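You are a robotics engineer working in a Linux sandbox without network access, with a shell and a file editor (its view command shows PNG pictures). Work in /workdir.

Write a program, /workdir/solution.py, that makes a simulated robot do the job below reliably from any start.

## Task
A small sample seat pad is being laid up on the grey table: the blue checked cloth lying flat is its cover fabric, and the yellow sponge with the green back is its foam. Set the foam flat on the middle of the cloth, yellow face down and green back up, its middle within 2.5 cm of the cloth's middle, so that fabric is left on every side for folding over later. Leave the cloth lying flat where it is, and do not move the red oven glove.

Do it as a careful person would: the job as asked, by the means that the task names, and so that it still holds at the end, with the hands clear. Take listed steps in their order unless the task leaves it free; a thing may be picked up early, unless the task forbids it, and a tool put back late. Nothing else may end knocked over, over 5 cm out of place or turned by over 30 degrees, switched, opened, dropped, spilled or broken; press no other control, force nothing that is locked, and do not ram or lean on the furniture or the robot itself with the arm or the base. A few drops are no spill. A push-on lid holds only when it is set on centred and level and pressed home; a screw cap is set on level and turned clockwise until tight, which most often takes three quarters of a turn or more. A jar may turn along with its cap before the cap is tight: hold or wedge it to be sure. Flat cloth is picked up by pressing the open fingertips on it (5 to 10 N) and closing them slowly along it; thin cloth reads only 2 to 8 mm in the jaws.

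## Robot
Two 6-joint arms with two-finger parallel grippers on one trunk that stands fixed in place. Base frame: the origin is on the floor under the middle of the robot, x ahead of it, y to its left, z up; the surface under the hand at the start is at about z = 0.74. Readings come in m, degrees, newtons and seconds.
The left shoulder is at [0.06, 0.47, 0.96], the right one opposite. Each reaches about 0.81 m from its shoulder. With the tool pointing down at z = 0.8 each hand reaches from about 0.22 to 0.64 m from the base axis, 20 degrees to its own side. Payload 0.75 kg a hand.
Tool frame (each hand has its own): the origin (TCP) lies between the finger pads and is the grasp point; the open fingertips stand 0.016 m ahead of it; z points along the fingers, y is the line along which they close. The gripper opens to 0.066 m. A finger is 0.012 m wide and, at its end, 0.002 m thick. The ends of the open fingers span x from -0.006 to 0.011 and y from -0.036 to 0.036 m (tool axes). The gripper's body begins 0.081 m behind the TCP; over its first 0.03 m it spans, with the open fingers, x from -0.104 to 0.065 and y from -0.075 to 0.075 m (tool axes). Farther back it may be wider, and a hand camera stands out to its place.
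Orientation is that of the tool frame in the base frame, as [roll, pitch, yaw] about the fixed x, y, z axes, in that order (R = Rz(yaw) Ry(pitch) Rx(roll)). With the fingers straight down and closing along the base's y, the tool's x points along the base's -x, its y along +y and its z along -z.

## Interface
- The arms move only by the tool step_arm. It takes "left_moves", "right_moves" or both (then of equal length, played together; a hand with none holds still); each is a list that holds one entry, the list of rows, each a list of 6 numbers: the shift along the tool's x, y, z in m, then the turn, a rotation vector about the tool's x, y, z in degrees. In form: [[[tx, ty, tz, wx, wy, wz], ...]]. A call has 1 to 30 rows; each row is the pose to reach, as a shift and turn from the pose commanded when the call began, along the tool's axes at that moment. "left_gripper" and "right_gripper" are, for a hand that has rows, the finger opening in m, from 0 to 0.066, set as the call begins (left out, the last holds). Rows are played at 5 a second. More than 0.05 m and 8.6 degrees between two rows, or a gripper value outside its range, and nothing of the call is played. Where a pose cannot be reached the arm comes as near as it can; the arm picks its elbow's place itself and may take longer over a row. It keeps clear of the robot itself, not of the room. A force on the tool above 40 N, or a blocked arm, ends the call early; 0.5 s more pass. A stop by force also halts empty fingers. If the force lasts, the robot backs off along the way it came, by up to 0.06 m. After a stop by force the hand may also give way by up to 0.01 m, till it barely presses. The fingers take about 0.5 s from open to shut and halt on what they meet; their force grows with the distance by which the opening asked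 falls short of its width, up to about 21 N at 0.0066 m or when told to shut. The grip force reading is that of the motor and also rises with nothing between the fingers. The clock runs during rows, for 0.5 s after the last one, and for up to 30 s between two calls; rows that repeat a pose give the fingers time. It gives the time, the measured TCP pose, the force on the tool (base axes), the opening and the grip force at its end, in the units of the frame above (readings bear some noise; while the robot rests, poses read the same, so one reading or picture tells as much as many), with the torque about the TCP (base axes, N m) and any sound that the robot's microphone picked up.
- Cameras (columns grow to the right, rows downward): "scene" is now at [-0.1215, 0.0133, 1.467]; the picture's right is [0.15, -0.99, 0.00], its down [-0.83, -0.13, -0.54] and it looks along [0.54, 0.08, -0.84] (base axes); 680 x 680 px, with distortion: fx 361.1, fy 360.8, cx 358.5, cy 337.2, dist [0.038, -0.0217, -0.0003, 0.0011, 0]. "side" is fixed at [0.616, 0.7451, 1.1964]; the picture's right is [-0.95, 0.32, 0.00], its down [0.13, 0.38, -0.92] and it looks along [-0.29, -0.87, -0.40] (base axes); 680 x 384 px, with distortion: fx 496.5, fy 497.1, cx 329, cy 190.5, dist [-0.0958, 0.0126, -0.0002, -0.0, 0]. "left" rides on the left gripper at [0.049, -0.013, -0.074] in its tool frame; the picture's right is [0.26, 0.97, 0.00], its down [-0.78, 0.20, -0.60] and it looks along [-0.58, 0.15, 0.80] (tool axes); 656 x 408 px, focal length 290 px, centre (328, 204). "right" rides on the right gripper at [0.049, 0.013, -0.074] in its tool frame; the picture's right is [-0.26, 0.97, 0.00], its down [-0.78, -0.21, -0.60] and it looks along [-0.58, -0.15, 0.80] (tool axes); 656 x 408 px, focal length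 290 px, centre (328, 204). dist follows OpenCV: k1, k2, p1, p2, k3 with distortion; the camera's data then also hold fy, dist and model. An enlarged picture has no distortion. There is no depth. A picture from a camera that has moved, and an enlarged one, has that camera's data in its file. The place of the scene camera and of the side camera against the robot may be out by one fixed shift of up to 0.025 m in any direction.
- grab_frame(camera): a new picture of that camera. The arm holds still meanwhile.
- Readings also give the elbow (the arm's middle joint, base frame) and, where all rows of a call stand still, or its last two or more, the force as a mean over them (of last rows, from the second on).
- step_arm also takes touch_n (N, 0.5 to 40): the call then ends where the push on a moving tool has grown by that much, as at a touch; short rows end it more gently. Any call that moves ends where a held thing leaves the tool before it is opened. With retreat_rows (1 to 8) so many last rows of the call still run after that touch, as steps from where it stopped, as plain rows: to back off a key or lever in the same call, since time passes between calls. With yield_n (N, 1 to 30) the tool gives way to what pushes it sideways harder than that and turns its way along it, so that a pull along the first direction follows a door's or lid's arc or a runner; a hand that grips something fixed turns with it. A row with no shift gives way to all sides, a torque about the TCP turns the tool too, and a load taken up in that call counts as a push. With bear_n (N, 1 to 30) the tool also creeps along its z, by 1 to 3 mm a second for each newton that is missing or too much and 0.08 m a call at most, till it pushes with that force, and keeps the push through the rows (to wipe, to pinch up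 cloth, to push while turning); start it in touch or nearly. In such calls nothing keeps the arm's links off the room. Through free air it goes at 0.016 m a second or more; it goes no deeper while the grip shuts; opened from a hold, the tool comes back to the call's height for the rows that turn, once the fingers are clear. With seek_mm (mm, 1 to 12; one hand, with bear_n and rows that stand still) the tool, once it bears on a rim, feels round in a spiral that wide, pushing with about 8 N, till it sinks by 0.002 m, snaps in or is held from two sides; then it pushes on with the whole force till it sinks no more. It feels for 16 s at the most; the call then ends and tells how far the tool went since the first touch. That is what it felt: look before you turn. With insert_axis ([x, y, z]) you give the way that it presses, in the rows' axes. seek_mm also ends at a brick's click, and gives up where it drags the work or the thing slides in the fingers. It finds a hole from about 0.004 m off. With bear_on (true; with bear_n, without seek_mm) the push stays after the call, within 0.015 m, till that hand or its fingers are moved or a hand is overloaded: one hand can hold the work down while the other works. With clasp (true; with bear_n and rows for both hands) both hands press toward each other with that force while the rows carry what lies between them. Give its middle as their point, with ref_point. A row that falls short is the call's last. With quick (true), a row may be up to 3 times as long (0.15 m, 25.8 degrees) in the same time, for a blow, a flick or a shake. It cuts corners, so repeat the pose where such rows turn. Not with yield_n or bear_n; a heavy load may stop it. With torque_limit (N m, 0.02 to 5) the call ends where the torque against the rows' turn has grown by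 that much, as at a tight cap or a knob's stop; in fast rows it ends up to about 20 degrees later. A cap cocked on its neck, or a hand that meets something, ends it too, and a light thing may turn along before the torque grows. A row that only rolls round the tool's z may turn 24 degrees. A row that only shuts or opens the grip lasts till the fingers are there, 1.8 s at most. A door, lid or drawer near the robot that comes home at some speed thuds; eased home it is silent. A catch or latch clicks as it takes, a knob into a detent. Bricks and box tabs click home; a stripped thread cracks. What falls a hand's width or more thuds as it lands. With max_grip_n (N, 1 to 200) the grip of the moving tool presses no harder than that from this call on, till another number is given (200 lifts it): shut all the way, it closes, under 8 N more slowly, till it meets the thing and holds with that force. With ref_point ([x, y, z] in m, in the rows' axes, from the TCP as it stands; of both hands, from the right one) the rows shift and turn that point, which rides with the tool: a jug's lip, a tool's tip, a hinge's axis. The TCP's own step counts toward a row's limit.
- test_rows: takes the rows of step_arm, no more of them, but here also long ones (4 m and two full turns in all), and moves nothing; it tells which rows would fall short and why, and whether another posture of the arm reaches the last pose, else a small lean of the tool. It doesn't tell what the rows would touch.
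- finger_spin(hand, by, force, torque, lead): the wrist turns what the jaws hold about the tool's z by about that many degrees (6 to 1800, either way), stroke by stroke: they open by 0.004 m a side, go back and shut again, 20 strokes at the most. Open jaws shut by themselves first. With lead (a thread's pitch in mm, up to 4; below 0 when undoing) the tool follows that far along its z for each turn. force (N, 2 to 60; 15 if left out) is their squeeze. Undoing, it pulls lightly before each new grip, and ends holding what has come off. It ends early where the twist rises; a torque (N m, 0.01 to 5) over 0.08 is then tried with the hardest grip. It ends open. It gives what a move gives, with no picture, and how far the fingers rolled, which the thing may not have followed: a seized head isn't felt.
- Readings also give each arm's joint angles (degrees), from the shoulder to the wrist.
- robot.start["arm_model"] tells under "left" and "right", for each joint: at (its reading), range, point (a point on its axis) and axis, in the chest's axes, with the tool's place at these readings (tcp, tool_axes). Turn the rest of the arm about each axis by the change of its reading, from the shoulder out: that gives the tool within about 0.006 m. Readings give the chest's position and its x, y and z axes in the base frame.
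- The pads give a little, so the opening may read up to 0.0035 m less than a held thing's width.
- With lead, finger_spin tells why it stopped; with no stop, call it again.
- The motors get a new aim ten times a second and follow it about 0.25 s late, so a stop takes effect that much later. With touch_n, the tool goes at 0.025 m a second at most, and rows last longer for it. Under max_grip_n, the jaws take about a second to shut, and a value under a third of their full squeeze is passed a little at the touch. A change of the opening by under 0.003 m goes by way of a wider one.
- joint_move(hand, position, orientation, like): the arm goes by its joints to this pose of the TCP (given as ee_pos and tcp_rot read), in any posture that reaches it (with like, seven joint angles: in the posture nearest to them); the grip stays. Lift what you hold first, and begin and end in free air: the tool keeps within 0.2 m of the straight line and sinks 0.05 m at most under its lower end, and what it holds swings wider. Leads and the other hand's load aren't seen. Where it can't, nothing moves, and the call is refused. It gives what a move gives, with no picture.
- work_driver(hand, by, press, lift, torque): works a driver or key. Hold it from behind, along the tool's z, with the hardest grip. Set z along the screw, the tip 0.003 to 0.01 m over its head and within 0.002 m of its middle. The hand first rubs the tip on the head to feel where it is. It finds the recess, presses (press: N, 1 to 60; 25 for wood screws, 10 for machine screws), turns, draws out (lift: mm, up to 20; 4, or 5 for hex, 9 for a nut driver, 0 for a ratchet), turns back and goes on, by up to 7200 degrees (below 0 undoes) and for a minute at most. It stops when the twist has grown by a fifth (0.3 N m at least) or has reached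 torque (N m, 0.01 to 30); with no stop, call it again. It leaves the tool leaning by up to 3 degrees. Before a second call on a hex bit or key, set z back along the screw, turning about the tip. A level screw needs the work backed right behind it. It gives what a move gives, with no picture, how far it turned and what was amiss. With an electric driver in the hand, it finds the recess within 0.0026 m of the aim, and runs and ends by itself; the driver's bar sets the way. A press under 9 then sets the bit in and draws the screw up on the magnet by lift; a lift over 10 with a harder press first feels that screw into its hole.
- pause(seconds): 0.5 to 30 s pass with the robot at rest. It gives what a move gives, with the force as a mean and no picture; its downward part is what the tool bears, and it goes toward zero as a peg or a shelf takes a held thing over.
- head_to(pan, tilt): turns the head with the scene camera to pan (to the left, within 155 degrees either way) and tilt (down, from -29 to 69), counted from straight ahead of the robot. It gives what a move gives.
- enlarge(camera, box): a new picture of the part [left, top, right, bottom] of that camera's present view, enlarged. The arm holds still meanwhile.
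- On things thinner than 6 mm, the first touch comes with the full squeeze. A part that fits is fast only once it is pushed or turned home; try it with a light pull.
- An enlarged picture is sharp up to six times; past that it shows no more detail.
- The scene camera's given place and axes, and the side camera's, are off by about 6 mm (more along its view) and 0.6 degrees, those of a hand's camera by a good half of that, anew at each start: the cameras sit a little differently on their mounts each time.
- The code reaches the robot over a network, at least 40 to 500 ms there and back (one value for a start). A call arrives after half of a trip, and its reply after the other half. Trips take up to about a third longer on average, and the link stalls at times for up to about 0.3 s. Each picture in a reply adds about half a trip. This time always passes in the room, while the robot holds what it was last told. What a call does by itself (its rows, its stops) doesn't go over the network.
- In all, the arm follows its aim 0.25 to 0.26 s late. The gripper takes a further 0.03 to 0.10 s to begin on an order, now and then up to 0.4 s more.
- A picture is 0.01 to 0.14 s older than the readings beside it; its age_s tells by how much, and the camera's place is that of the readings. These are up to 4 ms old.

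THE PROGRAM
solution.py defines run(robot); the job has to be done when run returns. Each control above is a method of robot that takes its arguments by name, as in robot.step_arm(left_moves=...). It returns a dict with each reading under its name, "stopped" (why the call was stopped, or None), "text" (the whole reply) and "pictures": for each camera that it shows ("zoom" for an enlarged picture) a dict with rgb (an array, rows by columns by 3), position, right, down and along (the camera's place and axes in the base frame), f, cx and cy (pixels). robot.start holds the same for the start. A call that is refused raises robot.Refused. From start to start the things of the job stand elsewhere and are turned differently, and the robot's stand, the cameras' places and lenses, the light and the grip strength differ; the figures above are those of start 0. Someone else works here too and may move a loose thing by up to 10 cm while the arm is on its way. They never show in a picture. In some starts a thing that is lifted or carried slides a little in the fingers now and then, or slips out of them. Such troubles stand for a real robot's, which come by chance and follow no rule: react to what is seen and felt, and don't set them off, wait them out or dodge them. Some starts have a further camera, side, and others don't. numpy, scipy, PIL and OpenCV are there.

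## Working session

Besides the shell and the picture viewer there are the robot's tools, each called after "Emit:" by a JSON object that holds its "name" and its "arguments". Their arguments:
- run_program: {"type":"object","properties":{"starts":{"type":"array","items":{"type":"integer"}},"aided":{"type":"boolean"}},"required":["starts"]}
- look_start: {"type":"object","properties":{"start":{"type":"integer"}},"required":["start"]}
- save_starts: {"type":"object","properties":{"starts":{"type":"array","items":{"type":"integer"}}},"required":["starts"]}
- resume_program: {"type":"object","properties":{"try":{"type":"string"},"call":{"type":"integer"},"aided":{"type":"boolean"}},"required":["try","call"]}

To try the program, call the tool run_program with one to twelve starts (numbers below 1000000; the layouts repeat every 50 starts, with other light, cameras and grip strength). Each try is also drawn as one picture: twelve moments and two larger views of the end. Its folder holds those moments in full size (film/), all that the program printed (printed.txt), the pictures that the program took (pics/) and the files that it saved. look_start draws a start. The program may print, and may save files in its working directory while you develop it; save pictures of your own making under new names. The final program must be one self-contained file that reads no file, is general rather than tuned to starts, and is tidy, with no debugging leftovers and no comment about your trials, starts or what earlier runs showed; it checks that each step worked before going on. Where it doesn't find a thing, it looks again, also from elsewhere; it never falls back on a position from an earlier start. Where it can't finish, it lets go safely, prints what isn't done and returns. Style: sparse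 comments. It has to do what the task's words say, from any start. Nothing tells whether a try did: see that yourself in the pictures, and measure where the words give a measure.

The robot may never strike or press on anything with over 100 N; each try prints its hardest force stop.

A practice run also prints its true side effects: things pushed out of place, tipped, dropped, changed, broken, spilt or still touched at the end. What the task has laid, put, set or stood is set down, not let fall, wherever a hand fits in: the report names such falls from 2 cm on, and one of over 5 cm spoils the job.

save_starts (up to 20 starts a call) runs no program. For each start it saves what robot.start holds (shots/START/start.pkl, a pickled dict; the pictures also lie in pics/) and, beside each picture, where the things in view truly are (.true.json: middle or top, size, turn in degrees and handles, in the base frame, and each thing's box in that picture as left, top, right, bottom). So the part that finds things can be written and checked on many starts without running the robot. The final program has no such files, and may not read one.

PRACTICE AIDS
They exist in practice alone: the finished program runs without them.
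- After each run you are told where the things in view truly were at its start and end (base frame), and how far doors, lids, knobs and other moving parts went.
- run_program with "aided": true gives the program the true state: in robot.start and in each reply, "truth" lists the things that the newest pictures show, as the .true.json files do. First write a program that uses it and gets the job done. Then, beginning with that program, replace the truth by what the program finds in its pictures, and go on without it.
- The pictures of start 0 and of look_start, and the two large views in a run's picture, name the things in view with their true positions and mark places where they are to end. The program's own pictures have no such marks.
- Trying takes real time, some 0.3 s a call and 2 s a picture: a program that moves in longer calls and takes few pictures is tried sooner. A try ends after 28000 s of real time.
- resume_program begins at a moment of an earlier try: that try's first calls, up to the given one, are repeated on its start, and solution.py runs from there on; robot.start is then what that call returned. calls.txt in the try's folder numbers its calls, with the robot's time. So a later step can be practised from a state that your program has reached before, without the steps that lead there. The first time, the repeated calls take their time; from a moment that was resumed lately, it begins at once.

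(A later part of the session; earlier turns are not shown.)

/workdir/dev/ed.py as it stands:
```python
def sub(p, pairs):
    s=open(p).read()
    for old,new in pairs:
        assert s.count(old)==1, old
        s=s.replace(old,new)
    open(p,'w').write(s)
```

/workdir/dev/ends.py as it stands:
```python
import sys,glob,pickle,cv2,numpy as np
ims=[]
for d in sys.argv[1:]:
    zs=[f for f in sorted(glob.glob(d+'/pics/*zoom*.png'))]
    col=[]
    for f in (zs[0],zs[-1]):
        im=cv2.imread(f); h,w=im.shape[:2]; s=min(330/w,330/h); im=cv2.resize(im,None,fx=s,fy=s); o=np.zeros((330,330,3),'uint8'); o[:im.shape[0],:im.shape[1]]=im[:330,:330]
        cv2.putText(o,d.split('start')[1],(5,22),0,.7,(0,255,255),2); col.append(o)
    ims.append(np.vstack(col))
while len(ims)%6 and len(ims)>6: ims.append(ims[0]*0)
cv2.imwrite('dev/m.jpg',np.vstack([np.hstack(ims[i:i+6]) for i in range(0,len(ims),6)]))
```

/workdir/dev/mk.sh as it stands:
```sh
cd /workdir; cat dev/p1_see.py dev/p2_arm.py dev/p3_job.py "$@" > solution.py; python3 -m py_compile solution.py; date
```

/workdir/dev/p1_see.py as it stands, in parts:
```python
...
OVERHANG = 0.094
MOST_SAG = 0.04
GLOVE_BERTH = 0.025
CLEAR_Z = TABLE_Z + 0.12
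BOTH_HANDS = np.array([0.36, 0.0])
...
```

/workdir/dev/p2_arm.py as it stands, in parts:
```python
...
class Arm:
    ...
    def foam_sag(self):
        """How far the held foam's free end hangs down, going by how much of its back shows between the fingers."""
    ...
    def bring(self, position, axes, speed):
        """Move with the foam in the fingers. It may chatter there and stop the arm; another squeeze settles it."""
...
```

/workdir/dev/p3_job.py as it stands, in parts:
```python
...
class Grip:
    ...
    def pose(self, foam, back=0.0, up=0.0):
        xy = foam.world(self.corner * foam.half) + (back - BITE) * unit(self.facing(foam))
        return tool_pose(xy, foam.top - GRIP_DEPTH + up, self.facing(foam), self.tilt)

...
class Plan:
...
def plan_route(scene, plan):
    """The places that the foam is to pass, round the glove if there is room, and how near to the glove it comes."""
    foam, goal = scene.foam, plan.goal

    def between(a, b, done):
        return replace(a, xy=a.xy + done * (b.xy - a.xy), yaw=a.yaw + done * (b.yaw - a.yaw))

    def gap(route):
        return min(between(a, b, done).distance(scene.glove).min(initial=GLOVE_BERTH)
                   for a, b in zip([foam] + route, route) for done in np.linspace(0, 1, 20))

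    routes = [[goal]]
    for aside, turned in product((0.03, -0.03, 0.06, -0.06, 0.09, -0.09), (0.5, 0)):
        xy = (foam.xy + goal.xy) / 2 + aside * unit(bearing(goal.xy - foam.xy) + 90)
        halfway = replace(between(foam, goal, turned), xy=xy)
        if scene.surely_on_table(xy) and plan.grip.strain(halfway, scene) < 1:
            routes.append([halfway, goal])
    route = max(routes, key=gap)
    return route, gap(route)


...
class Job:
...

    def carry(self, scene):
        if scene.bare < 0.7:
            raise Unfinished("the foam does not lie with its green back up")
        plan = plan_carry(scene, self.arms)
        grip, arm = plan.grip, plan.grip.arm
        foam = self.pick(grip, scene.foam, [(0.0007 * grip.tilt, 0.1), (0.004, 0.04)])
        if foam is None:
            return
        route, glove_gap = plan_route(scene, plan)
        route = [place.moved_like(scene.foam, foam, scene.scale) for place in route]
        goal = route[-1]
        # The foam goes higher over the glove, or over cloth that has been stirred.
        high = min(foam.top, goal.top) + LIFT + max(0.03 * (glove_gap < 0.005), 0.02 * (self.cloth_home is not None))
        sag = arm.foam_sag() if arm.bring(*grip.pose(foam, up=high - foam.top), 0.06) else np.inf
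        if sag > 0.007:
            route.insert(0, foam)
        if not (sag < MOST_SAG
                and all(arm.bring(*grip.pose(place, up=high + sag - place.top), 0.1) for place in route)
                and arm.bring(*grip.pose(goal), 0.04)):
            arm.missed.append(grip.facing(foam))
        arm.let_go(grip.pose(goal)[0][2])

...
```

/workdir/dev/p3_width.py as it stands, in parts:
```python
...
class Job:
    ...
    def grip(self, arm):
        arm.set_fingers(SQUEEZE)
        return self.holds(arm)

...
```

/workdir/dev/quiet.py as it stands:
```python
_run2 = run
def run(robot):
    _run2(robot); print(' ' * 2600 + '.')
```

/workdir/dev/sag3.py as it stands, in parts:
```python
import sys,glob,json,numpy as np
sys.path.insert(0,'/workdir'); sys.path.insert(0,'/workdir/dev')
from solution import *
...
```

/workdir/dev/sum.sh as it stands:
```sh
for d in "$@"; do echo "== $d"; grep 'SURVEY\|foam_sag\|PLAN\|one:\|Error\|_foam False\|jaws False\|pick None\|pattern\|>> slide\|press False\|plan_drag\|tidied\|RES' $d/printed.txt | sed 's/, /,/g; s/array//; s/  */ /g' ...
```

```bash
cd /workdir; sh dev/sum.sh runs/053_*; grep -v "move err" runs/053_start830/printed.txt | cut -c1-230 | head -70
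```

```text
== runs/053_start830
SURVEY cloth [ 0.3623 -0.1171] 0.6 [165. 114.] rel [-36.4 354.3] bare 1.0 true [-41. 366. 13.] | S[0.329,0.264,0.756] yaw90 top0.772 C[0.37,-0.102,0.743] top0.756 open0.26
PLAN plan_carry ('left',-137,30,([ 0.3623,-0.1171]),-87,131) cpu 0.1
 = foam_sag 0.0000
SURVEY cloth [ 0.3637 -0.1227] 0.8 [165. 113.] rel [7.8 4.8] bare 1.0 true [ 7. 7. 17.] | S[0.379,-0.1,0.76] yaw4 top0.776 C[0.372,-0.107,0.743] top0.756 open0.27
Done: the foam lies on the middle of the cloth.
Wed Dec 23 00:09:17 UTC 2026
  #1 t3.2 l n12 p[0.3297,0.3789,0.9813] r[179.7,0.2,110.1] F[13.2,-5.6,2.5] w0.066 g0.0 r n12 p[0.3287,-0.3784,0.9802] r[179.9,1.0,-110.1] F[12.1,4.0,2.5] w0.0661 g0.1 | S[0.329,0.264,0.756] yaw90 top0.772 C[0.37,-0.102,0.743] top
  #2 grab_frame scene | S[0.329,0.264,0.756] yaw90 top0.772 C[0.37,-0.102,0.743] top0.756 open0.26 
  #3 enlarge scene | S[0.329,0.264,0.756] yaw90 top0.772 C[0.37,-0.102,0.743] top0.756 open0.26 
  = fit_foam (<[0.3259 0.2372] yaw87.7 top0.7720> rv[0. 0. 0.])
SURVEY cloth [ 0.3623 -0.1171] 0.6 [165. 114.] rel [-36.4 354.3] bare 1.0 true [-41. 366.  13.]  | S[0.329, 0.264, 0.756] yaw90 top0.772 C[0.37, -0.102, 0.743] top0.756 open0.26
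>> carry (Job Scene)
  #4 test_rows every row is in reach | S[0.329,0.264,0.756] yaw90 top0.772 C[0.37,-0.102,0.743] top0.756 open0.26 
PLAN plan_carry ('left', -137, 30, array([ 0.3623, -0.1171]), -87, 131) cpu 0.1
>> pick (Job Grip <[0.3259 0.2372] yaw87.7 top0.7720> list)
  #5 t10.8 l n18 p[0.2914,0.1947,0.8643] r[179.5,30.5,-137.6] F[-4.5,14.1,1.5] w0.066 g0.0 | S[0.329,0.264,0.756] yaw90 top0.772 C[0.37,-0.102,0.743] top0.756 open0.26 
  #6 grab_frame left | S[0.329,0.264,0.756] yaw90 top0.772 C[0.37,-0.102,0.743] top0.756 open0.26 
  = camera_shift [ 0.0023 -0.0005 -0.0036]
  = fit_foam (<[0.3266 0.2455] yaw88.3 top0.7706> rv[2.1 3.6 0. ])
  #7 t13.8 l n5 p[0.3039,0.2077,0.8074] r[-177.8,30.5,-135.4] F[0.9,-3.8,5.9] w0.066 g0.0 | S[0.329,0.264,0.756] yaw90 top0.772 C[0.37,-0.102,0.743] top0.756 open0.26 
  #8 grab_frame left | S[0.329,0.264,0.756] yaw90 top0.772 C[0.37,-0.102,0.743] top0.756 open0.26 
  = fit_foam (<[0.3235 0.245 ] yaw87.7 top0.7696> rv[2.  3.4 0. ])
  #9 t16.8 l n6 p[0.3037,0.2119,0.7676] r[-176.7,30.9,-135.4] F[2.8,-4.3,5.7] w0.066 g0.0 | S[0.329,0.264,0.756] yaw90 top0.772 C[0.37,-0.102,0.743] top0.756 open0.26 
  #10 grab_frame left | S[0.329,0.264,0.756] yaw90 top0.772 C[0.37,-0.102,0.743] top0.756 open0.26 
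  = sees_foam_in_jaws True
  #11 t19.9 l n3 p[0.3029,0.2127,0.7662] r[-176.9,30.7,-136.0] F[-1.0,5.4,0.3] w0.0198 g7.6 | S[0.329,0.265,0.757] yaw94 top0.773 C[0.37,-0.102,0.743] top0.756 open0.26 stopped in row 3 (left hand): the held thing left the tool; t
  #12 t21.1 l n3 p[0.3037,0.2119,0.7666] r[-176.5,30.9,-135.6] F[0.9,-0.4,0.3] w0.0198 g6.9 | S[0.329,0.265,0.757] yaw95 top0.774 C[0.37,-0.102,0.743] top0.756 open0.26 stopped in row 2 (left hand): the held thing left the tool; t
  #13 grab_frame left | S[0.328,0.264,0.757] yaw96 top0.774 C[0.37,-0.102,0.743] top0.756 open0.26 
  = sees_foam_in_jaws True
  = holds_foam True
  = pick <[0.3235 0.245 ] yaw87.7 top0.7720>
  #14 t24.0 l n5 p[0.3029,0.2138,0.8027] r[-177.2,30.8,-135.9] F[-1.4,2.9,-10.5] w0.0191 g7.7 | S[0.327,0.266,0.789] yaw95 top0.807 C[0.37,-0.102,0.743] top0.756 open0.26 
  #15 grab_frame left | S[0.327,0.266,0.789] yaw96 top0.808 C[0.37,-0.102,0.743] top0.756 open0.26 
  = sees_foam_in_jaws True
  = holds_foam True
  = foam_sag 0.0000
  #16 t27.7 l n17 p[0.3135,0.08,0.7968] r[-179.5,32.4,-174.9] F[2.9,-10.7,-0.9] w0.0196 g7.3 | S[0.36,0.117,0.775] yaw52 top0.801 C[0.37,-0.102,0.743] top0.756 open0.26 stopped in row 10 (left hand): the held thing left the tool; 
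  #17 grab_frame left | S[0.36,0.12,0.774] yaw52 top0.8 C[0.37,-0.102,0.743] top0.756 open0.26 
  = sees_foam_in_jaws True
  = holds_foam True
  #18 t31.5 l n10 p[0.3268,-0.0934,0.8083] r[179.1,33.1,135.6] F[-8.1,18.7,4.1] w0.019 g7.0 | S[0.376,-0.091,0.78] yaw2 top0.808 C[0.37,-0.102,0.743] top0.756 open0.26 
  #19 grab_frame left | S[0.376,-0.092,0.78] yaw2 top0.808 C[0.37,-0.102,0.743] top0.756 open0.26 
  = sees_foam_in_jaws True
  = holds_foam True
  #20 t34.4 l n6 p[0.3288,-0.0999,0.7763] r[179.3,33.5,135.4] F[-6.2,19.4,8.0] w0.019 g7.8 | S[0.38,-0.097,0.76] yaw5 top0.776 C[0.372,-0.105,0.743] top0.756 open0.26 
  #21 grab_frame left | S[0.38,-0.098,0.76] yaw5 top0.776 C[0.372,-0.105,0.743] top0.756 open0.26 
  = sees_foam_in_jaws True
  = holds_foam True
  #22 t36.5 l n2 p[0.3292,-0.1011,0.7744] r[179.4,33.7,135.3] F[-6.0,16.7,10.5] w0.019 g7.5 | S[0.38,-0.098,0.759] yaw4 top0.776 C[0.372,-0.105,0.743] top0.756 open0.26 
  #23 t38.3 l n3 p[0.3292,-0.1,0.7691] r[179.2,33.5,135.3] F[-3.1,13.0,6.2] w0.0658 g0.1 | S[0.381,-0.101,0.76] yaw5 top0.776 C[0.373,-0.108,0.743] top0.756 open0.27 
  #24 t40.1 l n4 p[0.3227,-0.0901,0.8053] r[178.7,32.3,135.1] F[8.4,-20.3,-7.9] w0.0658 g0.0 | S[0.379,-0.1,0.76] yaw4 top0.776 C[0.372,-0.107,0.743] top0.756 open0.27 
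  = carry None
  #25 t41.6 l n3 p[0.3222,-0.0905,0.8594] r[178.8,32.6,134.8] F[-1.0,2.1,-8.4] w0.0658 g0.1 | S[0.379,-0.1,0.76] yaw4 top0.776 C[0.372,-0.107,0.743] top0.756 open0.27 
  #26 t45.4 l n14 p[0.3274,0.3791,0.9833] r[178.9,4.0,110.2] F[0.3,-1.1,-9.7] w0.0658 g0.1 | S[0.379,-0.1,0.76] yaw4 top0.776 C[0.372,-0.107,0.743] top0.756 open0.27 
  #27 grab_frame scene | S[0.379,-0.1,0.76] yaw4 top0.776 C[0.372,-0.107,0.743] top0.756 open0.27 
  #28 enlarge scene | S[0.379,-0.1,0.76] yaw4 top0.776 C[0.372,-0.107,0.743] top0.756 open0.27 
  = fit_foam (<[ 0.3748 -0.1184] yaw2.4 top0.7720> rv[0. 0. 0.])
  = fit_foam (<[ 0.3715 -0.1178] yaw2.0 top0.7760> rv[0. 0. 0.])
SURVEY cloth [ 0.3637 -0.1227] 0.8 [165. 113.] rel [7.8 4.8] bare 1.0 true [ 7.  7. 17.]  | S[0.379, -0.1, 0.76] yaw4 top0.776 C[0.372, -0.107, 0.743] top0.756 open0.27
Done: the foam lies on the middle of the cloth.
                                                                                                                                                                                                                                      
```

```bash
cd /workdir/dev && cat > /tmp/e.py <<'EOF'
import sys; sys.path.insert(0,'/workdir/dev')
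from ed import sub
sub('/workdir/dev/p3_job.py',[
('''        sag = arm.foam_sag() if arm.bring(*grip.pose(foam, up=high - foam.top), 0.06) else np.inf
        if sag > 0.007:
            route.insert(0, foam)
        if not (sag < MOST_SAG
                and all(arm.bring(*grip.pose(place, up=high + sag - place.top), 0.1) for place in route)
                and arm.bring(*grip.pose(goal), 0.04)):
''','''        if not (self.convey(grip, foam, route, high) and arm.bring(*grip.pose(goal), 0.04)):
'''),
('''    def carry(self, scene):''','''    def convey(self, grip, foam, route, high):
        """Lift the foam and bring it over the route, higher by as much as it sags. False if the hold is poor."""
        extra = 0.0
        for place in [foam] + route:
            while True:
                if not grip.arm.bring(*grip.pose(place, up=high + extra - place.top), 0.06 if place is foam else 0.1):
                    return False
                if place is route[-1]:
                    return True
                sag = grip.arm.foam_sag()
                if sag > MOST_SAG and place is foam:
                    return False
                if sag < extra + 0.01:
                    break
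                extra = sag

    def carry(self, scene):'''),
('''    routes = [[goal]]
''','''    routes = [[between(foam, goal, 0.5), goal] if np.linalg.norm(goal.xy - foam.xy) > LONGEST_LEG else [goal]]
''')])
sub('/workdir/dev/p1_see.py',[('MOST_SAG = 0.04\n','MOST_SAG = 0.04\nLONGEST_LEG = 0.22\n')])
EOF
python3 /tmp/e.py; cd /workdir; cat > dev/x_plough.py <<'EOF'
_cv = Job.convey
_n_cv = []
def _cv2(s, grip, foam, route, high):
    _n_cv.append(1)
    if len(_n_cv) > 1: return _cv(s, grip, foam, route, high)
    return grip.arm.bring(*grip.pose(route[-1], up=-0.007), 0.1)
Job.convey = _cv2
EOF
sh dev/mk.sh dev/x_plough.py dev/spy.py dev/spy2.py dev/quiet.py
```

```text
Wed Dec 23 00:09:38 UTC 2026
```

Emit:
{"name": "run_program", "arguments": {"starts": [830,804,823,842], "aided": true}}

```text
start 830: the program ran to its end; ended at 149 s after 90 calls; force stops 1, the hardest at 40 N; side effects: none; picture: runs/054_start830/film.png
truly, at the start (base frame, m): sponge middle [0.329, 0.264, 0.756]; staff table top [0.43, -0.175, 0.74], turned 90.0 degrees; tea towel middle [0.37, -0.102, 0.743], its own corners [[0.537, -0.216, 0.741], [0.535, -0.211, 0.743], [0.528, -0.212, 0.744], [0.524, -0.212, 0.746]], 26% lying open; oven glove middle [0.647, 0.179, 0.754], turned 90.0 degrees
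truly, at the end (base frame, m): sponge middle [0.367, -0.107, 0.76]; staff table top [0.43, -0.175, 0.74], turned 90.0 degrees; tea towel middle [0.376, -0.108, 0.743], its own corners [[0.543, -0.221, 0.741], [0.541, -0.216, 0.743], [0.535, -0.217, 0.744], [0.53, -0.217, 0.746]], 27% lying open
                                                                                                                                                                                                                                                                                                                                                                                                                                                                                                                                                                                                                                                                                                                                                                                                                                                                                                                                                                                                                                                                                                                                                                                                                                                                                                                                                                                                                                                                                                                                                                                                                                                                                                                                                                                                                                                                                                                                                                                                                                                                                                                                                                                    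                                                                                                                                                                                                                                                                                                                                                                                                              .

start 804: the program ran to its end; ended at 114 s after 101 calls; force stops 0; side effects: none; picture: runs/054_start804/film.png
truly, at the start (base frame, m): sponge middle [0.392, 0.197, 0.756]; staff table top [0.48, -0.125, 0.74], turned 90.0 degrees; tea towel middle [0.42, -0.052, 0.743], its own corners [[0.587, -0.166, 0.741], [0.585, -0.161, 0.743], [0.578, -0.162, 0.744], [0.574, -0.162, 0.746]], 26% lying open; oven glove middle [0.618, 0.288, 0.754], turned 90.0 degrees
truly, at the end (base frame, m): sponge middle [0.421, -0.046, 0.76]; staff table top [0.48, -0.125, 0.74], turned 90.0 degrees; oven glove middle [0.618, 0.288, 0.754], turned 90.0 degrees; tea towel middle [0.422, -0.05, 0.743], its own corners [[0.588, -0.164, 0.741], [0.587, -0.159, 0.743], [0.58, -0.16, 0.744], [0.575, -0.16, 0.746]], 26% lying open
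                                                                                                                                                                                                                                                                                                                                                                                                                                                                                                                                                                                                                                                                                                                                                                                                                                                                                                                                                                                                                                                                                                                                                                                                                                                                                                                                                                                                                                                                                                                                                                                                                                                                                                                                                                                                                                                                                                                                                                                                                                                                                                                                                                                                                                                                                                                                                                                                                                                                                                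                                                                                                  .

start 823: the program ran to its end; ended at 74 s after 56 calls; force stops 0; side effects: none; picture: runs/054_start823/film.png
truly, at the start (base frame, m): sponge middle [0.333, 0.046, 0.756]; staff table top [0.58, -0.225, 0.74], turned 90.0 degrees; tea towel middle [0.52, -0.151, 0.743], its own corners [[0.687, -0.265, 0.741], [0.685, -0.261, 0.743], [0.679, -0.262, 0.744], [0.674, -0.262, 0.746]], 26% lying open; oven glove middle [0.597, 0.129, 0.754], turned 90.0 degrees
truly, at the end (base frame, m): sponge middle [0.535, -0.141, 0.76]; staff table top [0.58, -0.225, 0.74], turned 90.0 degrees; tea towel middle [0.529, -0.139, 0.743], its own corners [[0.71, -0.229, 0.741], [0.707, -0.225, 0.743], [0.701, -0.227, 0.744], [0.696, -0.227, 0.746]], 26% lying open; oven glove middle [0.597, 0.129, 0.754], turned 90.0 degrees
                                                                                                                                                                                                                                                                                                                                                                                                                                                                                                                                                                                                                                                                                                                                                                                                                                                                                                                                                                                                                                                                                                                                                                                                                                                                                                                                                                                                                                                                                         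                                                                                                                                                                                                                                                                                                                                                                                                                                                                                                                                                                                                                                                                                                                                                                                                                                                                                                                                                                                                                                                                                                         .

start 842: the program ran to its end; ended at 116 s after 95 calls; force stops 0; side effects: none; picture: runs/054_start842/film.png
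truly, at the start (base frame, m): sponge middle [0.429, 0.043, 0.756]; staff table top [0.43, -0.225, 0.74], turned 90.0 degrees; tea towel middle [0.371, -0.151, 0.743], its own corners [[0.539, -0.263, 0.741], [0.537, -0.258, 0.743], [0.53, -0.26, 0.744], [0.526, -0.26, 0.746]], 26% lying open; oven glove middle [0.568, 0.032, 0.754], turned 90.0 degrees
truly, at the end (base frame, m): sponge middle [0.365, -0.155, 0.76]; staff table top [0.43, -0.225, 0.74], turned 90.0 degrees; tea towel middle [0.36, -0.158, 0.745], its own corners [[0.531, -0.257, 0.741], [0.53, -0.255, 0.743], [0.524, -0.258, 0.744], [0.519, -0.255, 0.746]], 24% lying open
                                                                                                                                                                                                                                                                                                                                                                                                                                                                                                                                                                                                                                                                                                                                                                                                                                                                                                                                                                                                                                                                                                                                                                                                                                                                                                                                                                                                                                                                                                                                                                                                                                                                                                                                                                                                           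                                                                                                                                                                                                                                                                                                                                                                                                                                                                                                                                                                                                                                                                                                                                                                                       .
```

```bash
cd /workdir; sh dev/sum.sh runs/054_*
```

```text
== runs/054_start804
SURVEY cloth [ 0.3979 -0.0383] 0.6 [161. 113.] rel [-26.3 242.4] bare 1.0 true [-28. 249. 13.] | S[0.392,0.197,0.756] yaw90 top0.772 C[0.42,-0.052,0.743] top0.756 open0.26
PLAN plan_carry ('left',135,8,([ 0.3979,-0.0383]),1,71) cpu 0.1
SURVEY cloth [ 0.4192 -0.1719] 4.5 [159. 114.] rel [-24.5 144.6] bare 1.0 true [-26. 149. 13.] | S[0.416,-0.04,0.756] yaw91 top0.772 C[0.442,-0.189,0.743] top0.757 open0.26
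PLAN plan_draw ('left',136,8,([0.3907,0.0226]),0,-4) cpu 0.1
 = pattern_match 0.9962
SURVEY cloth [ 0.419 -0.1718] 4.6 [160. 113.] rel [-22.6 185.2] bare 1.0 true [-24. 194. 13.] | S[0.418,0.005,0.756] yaw86 top0.772 C[0.442,-0.189,0.743] top0.757 open0.26
PLAN plan_carry ('right',-138,8,([ 0.419 ,-0.1718]),8,59) cpu 0.1
 = foam_sag 0.0147
 = foam_sag 0.0147
SURVEY cloth [ 0.4196 -0.1715] 4.5 [160. 113.] rel [-1.4 2.8] bare 1.0 true [-1. 4. 17.] | S[0.442,-0.184,0.76] yaw98 top0.776 C[0.443,-0.188,0.743] top0.756 open0.26
>> slide_cloth (Job Scene [-0.0217 0.1332] 0.0400 0.0250 -3.9292)
 = plan_drag (right 279.2531 30)
SURVEY cloth [ 0.3993 -0.0361] 0.2 [159. 114.] rel [0.2 2.4] bare 1.0 true [-1. 4. 17.] | S[0.421,-0.046,0.76] yaw93 top0.776 C[0.422,-0.05,0.743] top0.756 open0.26
Done: the foam lies on the middle of the cloth.
== runs/054_start823
SURVEY cloth [ 0.5352 -0.144 ] 0.5 [166. 115.] rel [-185.8 193.8] bare 1.0 true [-187. 197. 13.] | S[0.333,0.046,0.756] yaw90 top0.772 C[0.52,-0.151,0.743] top0.756 open0.26
PLAN plan_carry ('right',-136,8,([ 0.5352,-0.144 ]),1,66) cpu 0.1
SURVEY cloth [ 0.6408 -0.2325] 16.8 [162. 114.] rel [-107.3 84.5] bare 1.0 true [-108. 88. 9.] | S[0.52,-0.153,0.756] yaw84 top0.772 C[0.628,-0.241,0.747] top0.804 open0.23
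PLAN plan_carry ('right',-143,30,([ 0.6408,-0.2325]),25,104) cpu 0.1
 = foam_sag 0.0098
SURVEY cloth [ 0.6411 -0.2306] 17.0 [165. 116.] rel [ 3.8 -0.2] bare 1.0 true [ 6. -1. 17.] | S[0.632,-0.238,0.76] yaw117 top0.776 C[0.626,-0.237,0.743] top0.756 open0.26
>> slide_cloth (Job Scene [-0.1058 0.0866] 0.0400 0.0250 -15.0000)
 = plan_drag (right 160.6989 20)
SURVEY cloth [ 0.5448 -0.1324] 7.9 [166. 115.] rel [ 4.2 -5.1] bare 1.0 true [ 6. -2. 17.] | S[0.535,-0.141,0.76] yaw107 top0.776 C[0.529,-0.139,0.743] top0.756 open0.26
Done: the foam lies on the middle of the cloth.
== runs/054_start830
SURVEY cloth [ 0.3623 -0.1171] 0.6 [165. 114.] rel [-36.4 354.3] bare 1.0 true [-41. 366. 13.] | S[0.329,0.264,0.756] yaw90 top0.772 C[0.37,-0.102,0.743] top0.756 open0.26
PLAN plan_carry ('left',-137,30,([ 0.3623,-0.1171]),-87,131) cpu 0.1
SURVEY cloth [ 0.3537 -0.2347] 5.2 [165. 114.] rel [ 21.9 132.4] bare 1.0 true [ 19. 137. 13.] | S[0.383,-0.085,0.756] yaw14 top0.772 C[0.364,-0.222,0.743] top0.761 open0.25
PLAN plan_draw ('right',147,22,([ 0.3705,-0.0476]),0,-2) cpu 0.1
 = pattern_match 0.9822
SURVEY cloth [ 0.3537 -0.2345] 5.4 [165. 114.] rel [ 22.1 185.4] bare 1.0 true [ 15. 192. 13.] | S[0.379,-0.03,0.756] yaw17 top0.772 C[0.364,-0.222,0.743] top0.76 open0.26
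PLAN plan_carry ('right',-120,0,([ 0.3537,-0.2345]),-10,43) cpu 0.1
 = foam_sag 0.0098
SURVEY cloth [ 0.3549 -0.233 ] 4.8 [165. 114.] rel [-1.4 -0.8] bare 1.0 true [-8. 1. 17.] | S[0.357,-0.219,0.76] yaw4 top0.776 C[0.365,-0.22,0.743] top0.758 open0.26
>> slide_cloth (Job Scene [0.0074 0.1159] 0.0400 0.0250 -4.2010)
 = plan_drag (right 266.3543 0)
SURVEY cloth [ 0.367 -0.1224] 0.6 [165. 113.] rel [-7.5 -2.8] bare 1.0 true [-9. 1. 17.] | S[0.367,-0.107,0.76] yaw1 top0.776 C[0.376,-0.108,0.743] top0.756 open0.27
Done: the foam lies on the middle of the cloth.
== runs/054_start842
SURVEY cloth [ 0.357 -0.142] 0.1 [165. 114.] rel [ 58.2 189. ] bare 1.0 true [ 58. 194. 13.] | S[0.429,0.043,0.756] yaw90 top0.772 C[0.371,-0.151,0.743] top0.765 open0.26
PLAN plan_carry ('right',-135,15,([ 0.357,-0.142]),1,60) cpu 0.1
SURVEY cloth [ 0.3648 -0.2325] 20.7 [161. 104.] rel [-11.1 92.7] bare 1.0 true [-11. 97. 7.] | S[0.369,-0.148,0.756] yaw87 top0.772 C[0.38,-0.245,0.749] top0.785 open0.21
PLAN plan_carry ('right',-137,0,([ 0.3648,-0.2325]),23,50) cpu 0.1
 = foam_sag 0.0147
 = foam_sag 0.0147
SURVEY cloth [ 0.3637 -0.226 ] 20.9 [162. 111.] rel [7.8 0.9] bare 0.86 true [ 1. 4. 28.] | S[0.38,-0.233,0.774] yaw119 top0.804 C[0.379,-0.237,0.746] top0.771 open0.23
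>> slide_cloth (Job Scene [-0.0186 0.084 ] 0.0400 0.0250 -15.0000)
 = plan_drag (right 282.5084 0)
SURVEY cloth [ 0.3453 -0.1702] 4.5 [165. 115.] rel [ 1.2 12.1] bare 1.0 true [ 0. 17. 16.] | S[0.36,-0.163,0.761] yaw109 top0.778 C[0.36,-0.18,0.745] top0.772 open0.25
>> slide_cloth (Job Scene [0.0005 0.0241] 0.0400 0.0250 0.6753)
 = plan_drag (right 268.7861 0)
SURVEY cloth [ 0.3448 -0.1493] 1.9 [165. 114.] rel [-0. 17.4] bare 1.0 true [ 1. 19. 15.] | S[0.361,-0.14,0.76] yaw107 top0.776 C[0.36,-0.159,0.745] top0.777 open0.24
PLAN plan_carry ('right',-118,0,([ 0.3488,-0.1469]),-15,50) cpu 0.1
 = foam_sag 0.0098
SURVEY cloth [ 0.3461 -0.1487] 1.8 [165. 113.] rel [ 2.8 -0.4] bare 1.0 true [ 5. 3. 15.] | S[0.365,-0.155,0.76] yaw96 top0.776 C[0.36,-0.158,0.745] top0.777 open0.24
Done: the foam lies on the middle of the cloth.
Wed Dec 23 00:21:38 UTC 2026
```

```bash
cd /workdir; grep -n -i "force\|block" runs/054_start830/printed.txt | cut -c1-420; echo; grep -v "move err\|sees_foam\|grab_frame" runs/054_start830/printed.txt | sed -n '/>> slide_cloth/,$p' | cut -c1-200 | head -20;  python3 dev/ends.py runs/054_*
```

```text
29:  #14 t26.8 l n17 p[0.3304,-0.083,0.7647] r[178.2,33.0,137.9] F[7.1,-19.1,-2.4] w0.0165 g11.2 | S[0.383,-0.076,0.758] yaw11 top0.78 C[0.365,-0.207,0.743] top0.763 open0.25 stopped in row 17 (left hand): the force on the tool passed its limit at 40 N (the readings are from after the stop); the commanded pose is now the measured one

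>> slide_cloth (Job Scene [0.0074 0.1159] 0.0400 0.0250 -4.2010)
  #81 test_rows every row is in reach | S[0.357,-0.219,0.76] yaw4 top0.776 C[0.365,-0.22,0.743] top0.758 open0.26 
  = plan_drag (right 266.3543 0)
  #82 t131.3 r n8 p[0.36,-0.1452,0.8407] r[179.8,-1.0,-93.5] F[-8.2,-9.8,1.9] w0.0654 g0.0 | S[0.357,-0.219,0.76] yaw4 top0.776 C[0.365,-0.22,0.743] top0.758 open0.26 
  #84 t134.2 r n6 p[0.3623,-0.1197,0.7717] r[-179.8,-0.4,-94.0] F[-8.0,-11.6,4.1] w0.0654 g0.0 | S[0.357,-0.219,0.76] yaw4 top0.776 C[0.365,-0.22,0.743] top0.757 open0.26 
  #85 t137.5 r n12 p[0.3642,-0.1165,0.7591] r[-179.3,0.2,-94.0] F[-8.6,-10.0,10.2] w0.0655 g0.4 | S[0.357,-0.219,0.76] yaw4 top0.776 C[0.366,-0.22,0.743] top0.756 open0.26 
  = press True
  #86 t141.7 r n16 p[0.3813,-0.0038,0.7591] r[-179.2,0.1,-98.0] F[-10.8,-19.8,12.1] w0.0654 g0.2 | S[0.368,-0.106,0.76] yaw0 top0.776 C[0.377,-0.108,0.743] top0.756 open0.27 
  = slide_cloth None
  #87 t143.7 r n5 p[0.3775,-0.0043,0.8455] r[-179.6,-1.1,-97.9] F[-0.4,-0.7,-6.7] w0.0654 g0.0 | S[0.367,-0.107,0.76] yaw1 top0.776 C[0.376,-0.108,0.743] top0.756 open0.27 
  #88 t147.2 r n12 p[0.327,-0.3799,0.9826] r[-179.6,1.8,-109.7] F[11.1,3.1,0.3] w0.0654 g0.0 | S[0.367,-0.107,0.76] yaw1 top0.776 C[0.376,-0.108,0.743] top0.756 open0.27 
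  #90 enlarge scene | S[0.367,-0.107,0.76] yaw1 top0.776 C[0.376,-0.108,0.743] top0.756 open0.27 
  = fit_foam (<[ 0.3628 -0.1256] yaw0.2 top0.7720> rv[0. 0. 0.])
  = fit_foam (<[ 0.3595 -0.1252] yaw0.2 top0.7760> rv[0. 0. 0.])
SURVEY cloth [ 0.367  -0.1224] 0.6 [165. 113.] rel [-7.5 -2.8] bare 1.0 true [-9.  1. 17.]  | S[0.367, -0.107, 0.76] yaw1 top0.776 C[0.376, -0.108, 0.743] top0.756 open0.27
Done: the foam lies on the middle of the cloth.
                                                                                                                                                                                                        
```

View /workdir/dev/m.jpg

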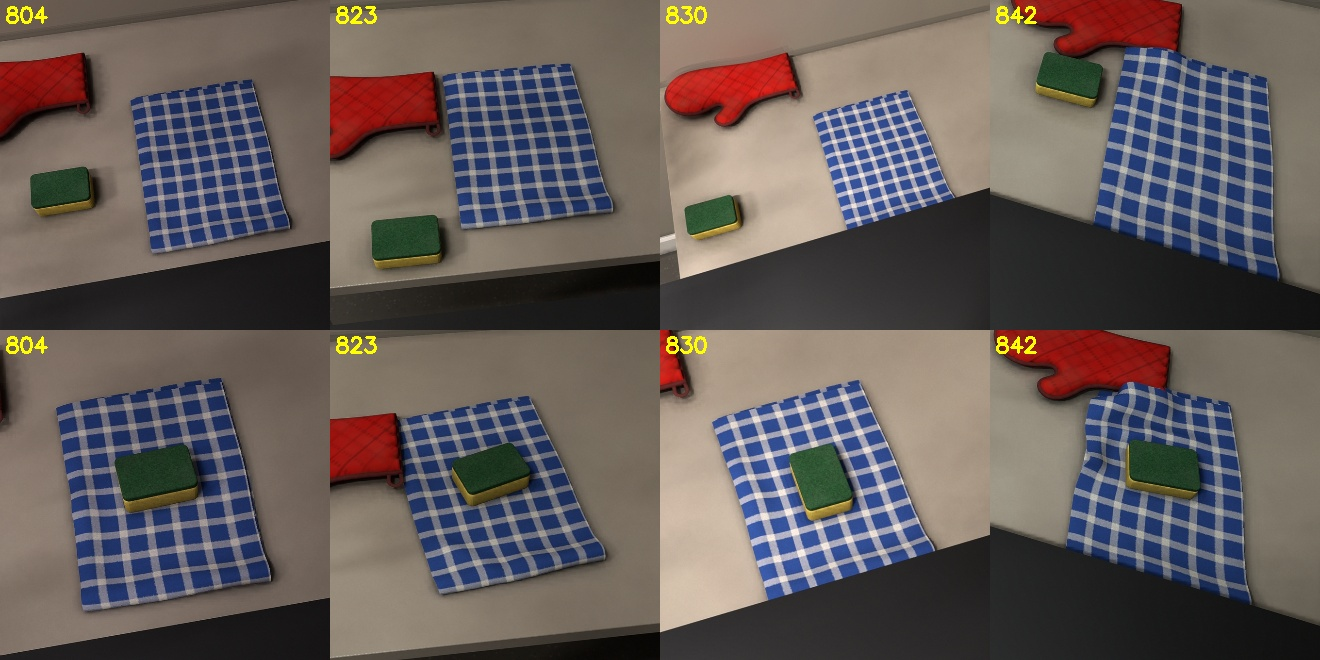

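```bash
cd /workdir; sh dev/mk.sh dev/spy.py dev/spy2.py dev/quiet.py
```

```text
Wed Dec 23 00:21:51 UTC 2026
```

Emit:
{"name": "run_program", "arguments": {"starts": [830,827,829,742,637,730,837,630], "aided": true}}

```text
start 830: the program ran to its end; ended at 49 s after 30 calls; force stops 0; side effects: none; picture: runs/055_start830/film.png
truly, at the start (base frame, m): sponge middle [0.329, 0.264, 0.756]; staff table top [0.43, -0.175, 0.74], turned 90.0 degrees; tea towel middle [0.37, -0.102, 0.743], its own corners [[0.537, -0.216, 0.741], [0.535, -0.211, 0.743], [0.528, -0.212, 0.744], [0.524, -0.212, 0.746]], 26% lying open; oven glove middle [0.647, 0.179, 0.754], turned 90.0 degrees
truly, at the end (base frame, m): sponge middle [0.378, -0.101, 0.76]; staff table top [0.43, -0.175, 0.74], turned 90.0 degrees; tea towel middle [0.371, -0.105, 0.743], its own corners [[0.538, -0.217, 0.741], [0.537, -0.213, 0.743], [0.53, -0.214, 0.744], [0.525, -0.214, 0.746]], 27% lying open
                                                                                                                                                                                                                                                                                                                                                                                                                                                                                                                                                                                                                                                                                                                                                                                                                                                                                                                                                                                                                                                                                                                                                                                                                                                                                                                                                                                                                     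                                                                                                                                                                                                                                                                                                                                                                                                                                                                                                                                                                                                                                                                                                                                                                                                                                                                                                                                                                                                                                                                                                                                                                             .

start 827: the program ran to its end; ended at 37 s after 32 calls; force stops 0; side effects: none; picture: runs/055_start827/film.png
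truly, at the start (base frame, m): sponge middle [0.378, 0.07, 0.756]; staff table top [0.63, -0.175, 0.74], turned 90.0 degrees; tea towel middle [0.57, -0.102, 0.743], its own corners [[0.737, -0.216, 0.741], [0.735, -0.211, 0.743], [0.728, -0.212, 0.744], [0.724, -0.212, 0.746]], 26% lying open; oven glove middle [0.661, 0.179, 0.754], turned 90.0 degrees
truly, at the end (base frame, m): sponge middle [0.577, -0.1, 0.76]; staff table top [0.63, -0.175, 0.74], turned 90.0 degrees; tea towel middle [0.57, -0.102, 0.743], its own corners [[0.737, -0.216, 0.741], [0.735, -0.211, 0.743], [0.728, -0.212, 0.744], [0.724, -0.212, 0.746]], 26% lying open
                                                                                                                                                                                                                                                                                                                                                                                                                                                                                                                                                                                                                                                                                                                                                                                                                                                                                                                                                                                                                                                                                                                                                                                                                                                                                                                                                                                                                                                                                                                                                                                                                                                                                                                                                                                                           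                                                                                                                                                                                                                                                                                                                                                                                                                                                                                                                                                                                                                                                                                                                                                                                       .

start 829: the program ran to its end; ended at 47 s after 35 calls; force stops 0; side effects: none; picture: runs/055_start829/film.png
truly, at the start (base frame, m): sponge middle [0.395, 0.254, 0.756]; staff table top [0.43, -0.225, 0.74], turned 90.0 degrees; tea towel middle [0.37, -0.152, 0.743], its own corners [[0.537, -0.266, 0.741], [0.535, -0.261, 0.743], [0.528, -0.262, 0.744], [0.524, -0.262, 0.746]], 26% lying open; oven glove middle [0.66, 0.129, 0.754], turned 90.0 degrees
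truly, at the end (base frame, m): sponge middle [0.375, -0.139, 0.76]; staff table top [0.43, -0.225, 0.74], turned 90.0 degrees; tea towel middle [0.372, -0.155, 0.743], its own corners [[0.539, -0.268, 0.741], [0.537, -0.263, 0.743], [0.531, -0.265, 0.744], [0.526, -0.265, 0.746]], 26% lying open
                                                                                                                                                                                                                                                                                                                                                                                                                                                                                                                                                                                                                                                                                                                                                                                                                                                                                                                                                                                                                                                                                                                                                                                                                                                                                                                                                                                                                                                                                                                                                                                                                                                                                                                                                                                                                                                                                                                                                                                                                                                                                                                                                                                   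                                                                                                                                                                                                                                                                                                                                                                                                               .

start 742: the program ran to its end; ended at 35 s after 29 calls; force stops 0; side effects: none; picture: runs/055_start742/film.png
truly, at the start (base frame, m): sponge middle [0.429, 0.043, 0.756]; staff table top [0.43, -0.225, 0.74], turned 90.0 degrees; tea towel middle [0.371, -0.151, 0.743], its own corners [[0.539, -0.263, 0.741], [0.537, -0.258, 0.743], [0.53, -0.26, 0.744], [0.526, -0.26, 0.746]], 26% lying open; oven glove middle [0.568, 0.032, 0.754], turned 90.0 degrees
truly, at the end (base frame, m): sponge middle [0.373, -0.149, 0.76]; staff table top [0.43, -0.225, 0.74], turned 90.0 degrees; tea towel middle [0.371, -0.151, 0.743], its own corners [[0.539, -0.263, 0.741], [0.537, -0.258, 0.743], [0.53, -0.26, 0.744], [0.526, -0.26, 0.746]], 26% lying open
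                                                                                                                                                                                                                                                                                                                                                                                                                                                                                                                                                                                                                                                                                                                                                                                                                                                                                                                                                                                                                                                                                                                                                                                                                                                                                                                                                                                                                                                                                                                                                                                                                                                                                                                                                                                                                                                                                                                                                                                                                                                                                                                                                                                                                                                                                                                                                                                                                                                                                                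                                                                                                  .

start 637: the program ran to its end; ended at 35 s after 30 calls; force stops 0; side effects: none; picture: runs/055_start637/film.png
truly, at the start (base frame, m): sponge middle [0.327, 0.153, 0.756]; staff table top [0.48, -0.225, 0.74], turned 90.0 degrees; tea towel middle [0.42, -0.152, 0.743], its own corners [[0.587, -0.266, 0.741], [0.585, -0.261, 0.743], [0.578, -0.262, 0.744], [0.574, -0.262, 0.746]], 26% lying open; oven glove middle [0.546, 0.129, 0.754], turned 90.0 degrees
truly, at the end (base frame, m): sponge middle [0.424, -0.151, 0.76]; staff table top [0.48, -0.225, 0.74], turned 90.0 degrees; tea towel middle [0.42, -0.152, 0.743], its own corners [[0.587, -0.266, 0.741], [0.585, -0.261, 0.743], [0.579, -0.262, 0.744], [0.574, -0.262, 0.746]], 26% lying open; oven glove middle [0.546, 0.129, 0.754], turned 90.0 degrees
                                                                                                                                                                                                                                                                                                                                                                                                                                                                                                                                                                                                                                                                                                                                                                                                                                                                                                                                                                                                                                                                                                                                                                                                                                                                                                                                                                                                                                                                                         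                                                                                                                                                                                                                                                                                                                                                                                                                                                                                                                                                                                                                                                                                                                                                                                                                                                                                                                                                                                                                                                                                                         .

start 730: the program ran to its end; ended at 34 s after 29 calls; force stops 0; side effects: none; picture: runs/055_start730/film.png
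truly, at the start (base frame, m): sponge middle [0.329, 0.264, 0.756]; staff table top [0.43, -0.175, 0.74], turned 90.0 degrees; tea towel middle [0.37, -0.102, 0.743], its own corners [[0.537, -0.216, 0.741], [0.535, -0.211, 0.743], [0.528, -0.212, 0.744], [0.524, -0.212, 0.746]], 26% lying open; oven glove middle [0.647, 0.179, 0.754], turned 90.0 degrees
truly, at the end (base frame, m): sponge middle [0.377, -0.1, 0.76]; staff table top [0.43, -0.175, 0.74], turned 90.0 degrees; tea towel middle [0.371, -0.103, 0.743], its own corners [[0.538, -0.216, 0.741], [0.536, -0.211, 0.743], [0.529, -0.213, 0.744], [0.525, -0.213, 0.746]], 26% lying open
                                                                                                                                                                                                                                                                                                                                                                                                                                                                                                                                                                                                                                                                                                                                                                                                                                                                                                                                                                                                                                                                                                                                                                                                                                                                                                                                                                                                                                                                                                                                                                                                                                                                                                                                                                                                         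                                                                                                                                                                                                                                                                                                                                                                                                                                                                                                                                                                                                                                                                                                                                                                                         .

start 837: the program ran to its end; ended at 57 s after 50 calls; force stops 0; side effects: none; picture: runs/055_start837/film.png
truly, at the start (base frame, m): sponge middle [0.327, 0.153, 0.756]; staff table top [0.48, -0.225, 0.74], turned 90.0 degrees; oven glove middle [0.546, 0.129, 0.754], turned 90.0 degrees; tea towel middle [0.42, -0.152, 0.743], its own corners [[0.587, -0.266, 0.741], [0.585, -0.261, 0.743], [0.578, -0.262, 0.744], [0.574, -0.262, 0.746]], 26% lying open
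truly, at the end (base frame, m): sponge middle [0.428, -0.147, 0.76]; staff table top [0.48, -0.225, 0.74], turned 90.0 degrees; tea towel middle [0.42, -0.151, 0.743], its own corners [[0.587, -0.266, 0.741], [0.585, -0.261, 0.743], [0.578, -0.262, 0.744], [0.574, -0.262, 0.746]], 26% lying open; oven glove middle [0.546, 0.129, 0.754], turned 90.0 degrees
                                                                                                                                                                                                                                                                                                                                                                                                                                                                                                                                                                                                                                                                                                                                                                                                                                                                                                                                                                                                                                                                                                                                                                                                                                                                                                                                                                                                                                                                                                                                                                                                                                                                                                                                                                                                                                                                                                                                                                                                                                                                                                                      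                                                                                                                                                                                                                                                                                                                                                                                                                                                                            .

start 630: the program ran to its end; ended at 38 s after 29 calls; force stops 0; side effects: none; picture: runs/055_start630/film.png
truly, at the start (base frame, m): sponge middle [0.329, 0.264, 0.756]; staff table top [0.43, -0.175, 0.74], turned 90.0 degrees; tea towel middle [0.37, -0.102, 0.743], its own corners [[0.537, -0.216, 0.741], [0.535, -0.211, 0.743], [0.529, -0.212, 0.744], [0.524, -0.212, 0.746]], 26% lying open; oven glove middle [0.647, 0.179, 0.754], turned 90.0 degrees
truly, at the end (base frame, m): sponge middle [0.378, -0.103, 0.76]; staff table top [0.43, -0.175, 0.74], turned 90.0 degrees; tea towel middle [0.37, -0.102, 0.743], its own corners [[0.537, -0.216, 0.741], [0.535, -0.211, 0.743], [0.529, -0.212, 0.744], [0.524, -0.212, 0.746]], 26% lying open
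                                                                                                                                                                                                                                                                                                                                                                                                                                                                                                                                                                                                                                                                                                                                                                                                                                                                                                                                                                                                                                                                                                                                                                                                                                                                                                                                                                                                                                                                                                                                                                                                                                                                                                                                                                                                                                                                                                                                                                                                                                                                                                                                                                                                                                                                                                                                                                                                                                                                                                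                                                                                                  .
```

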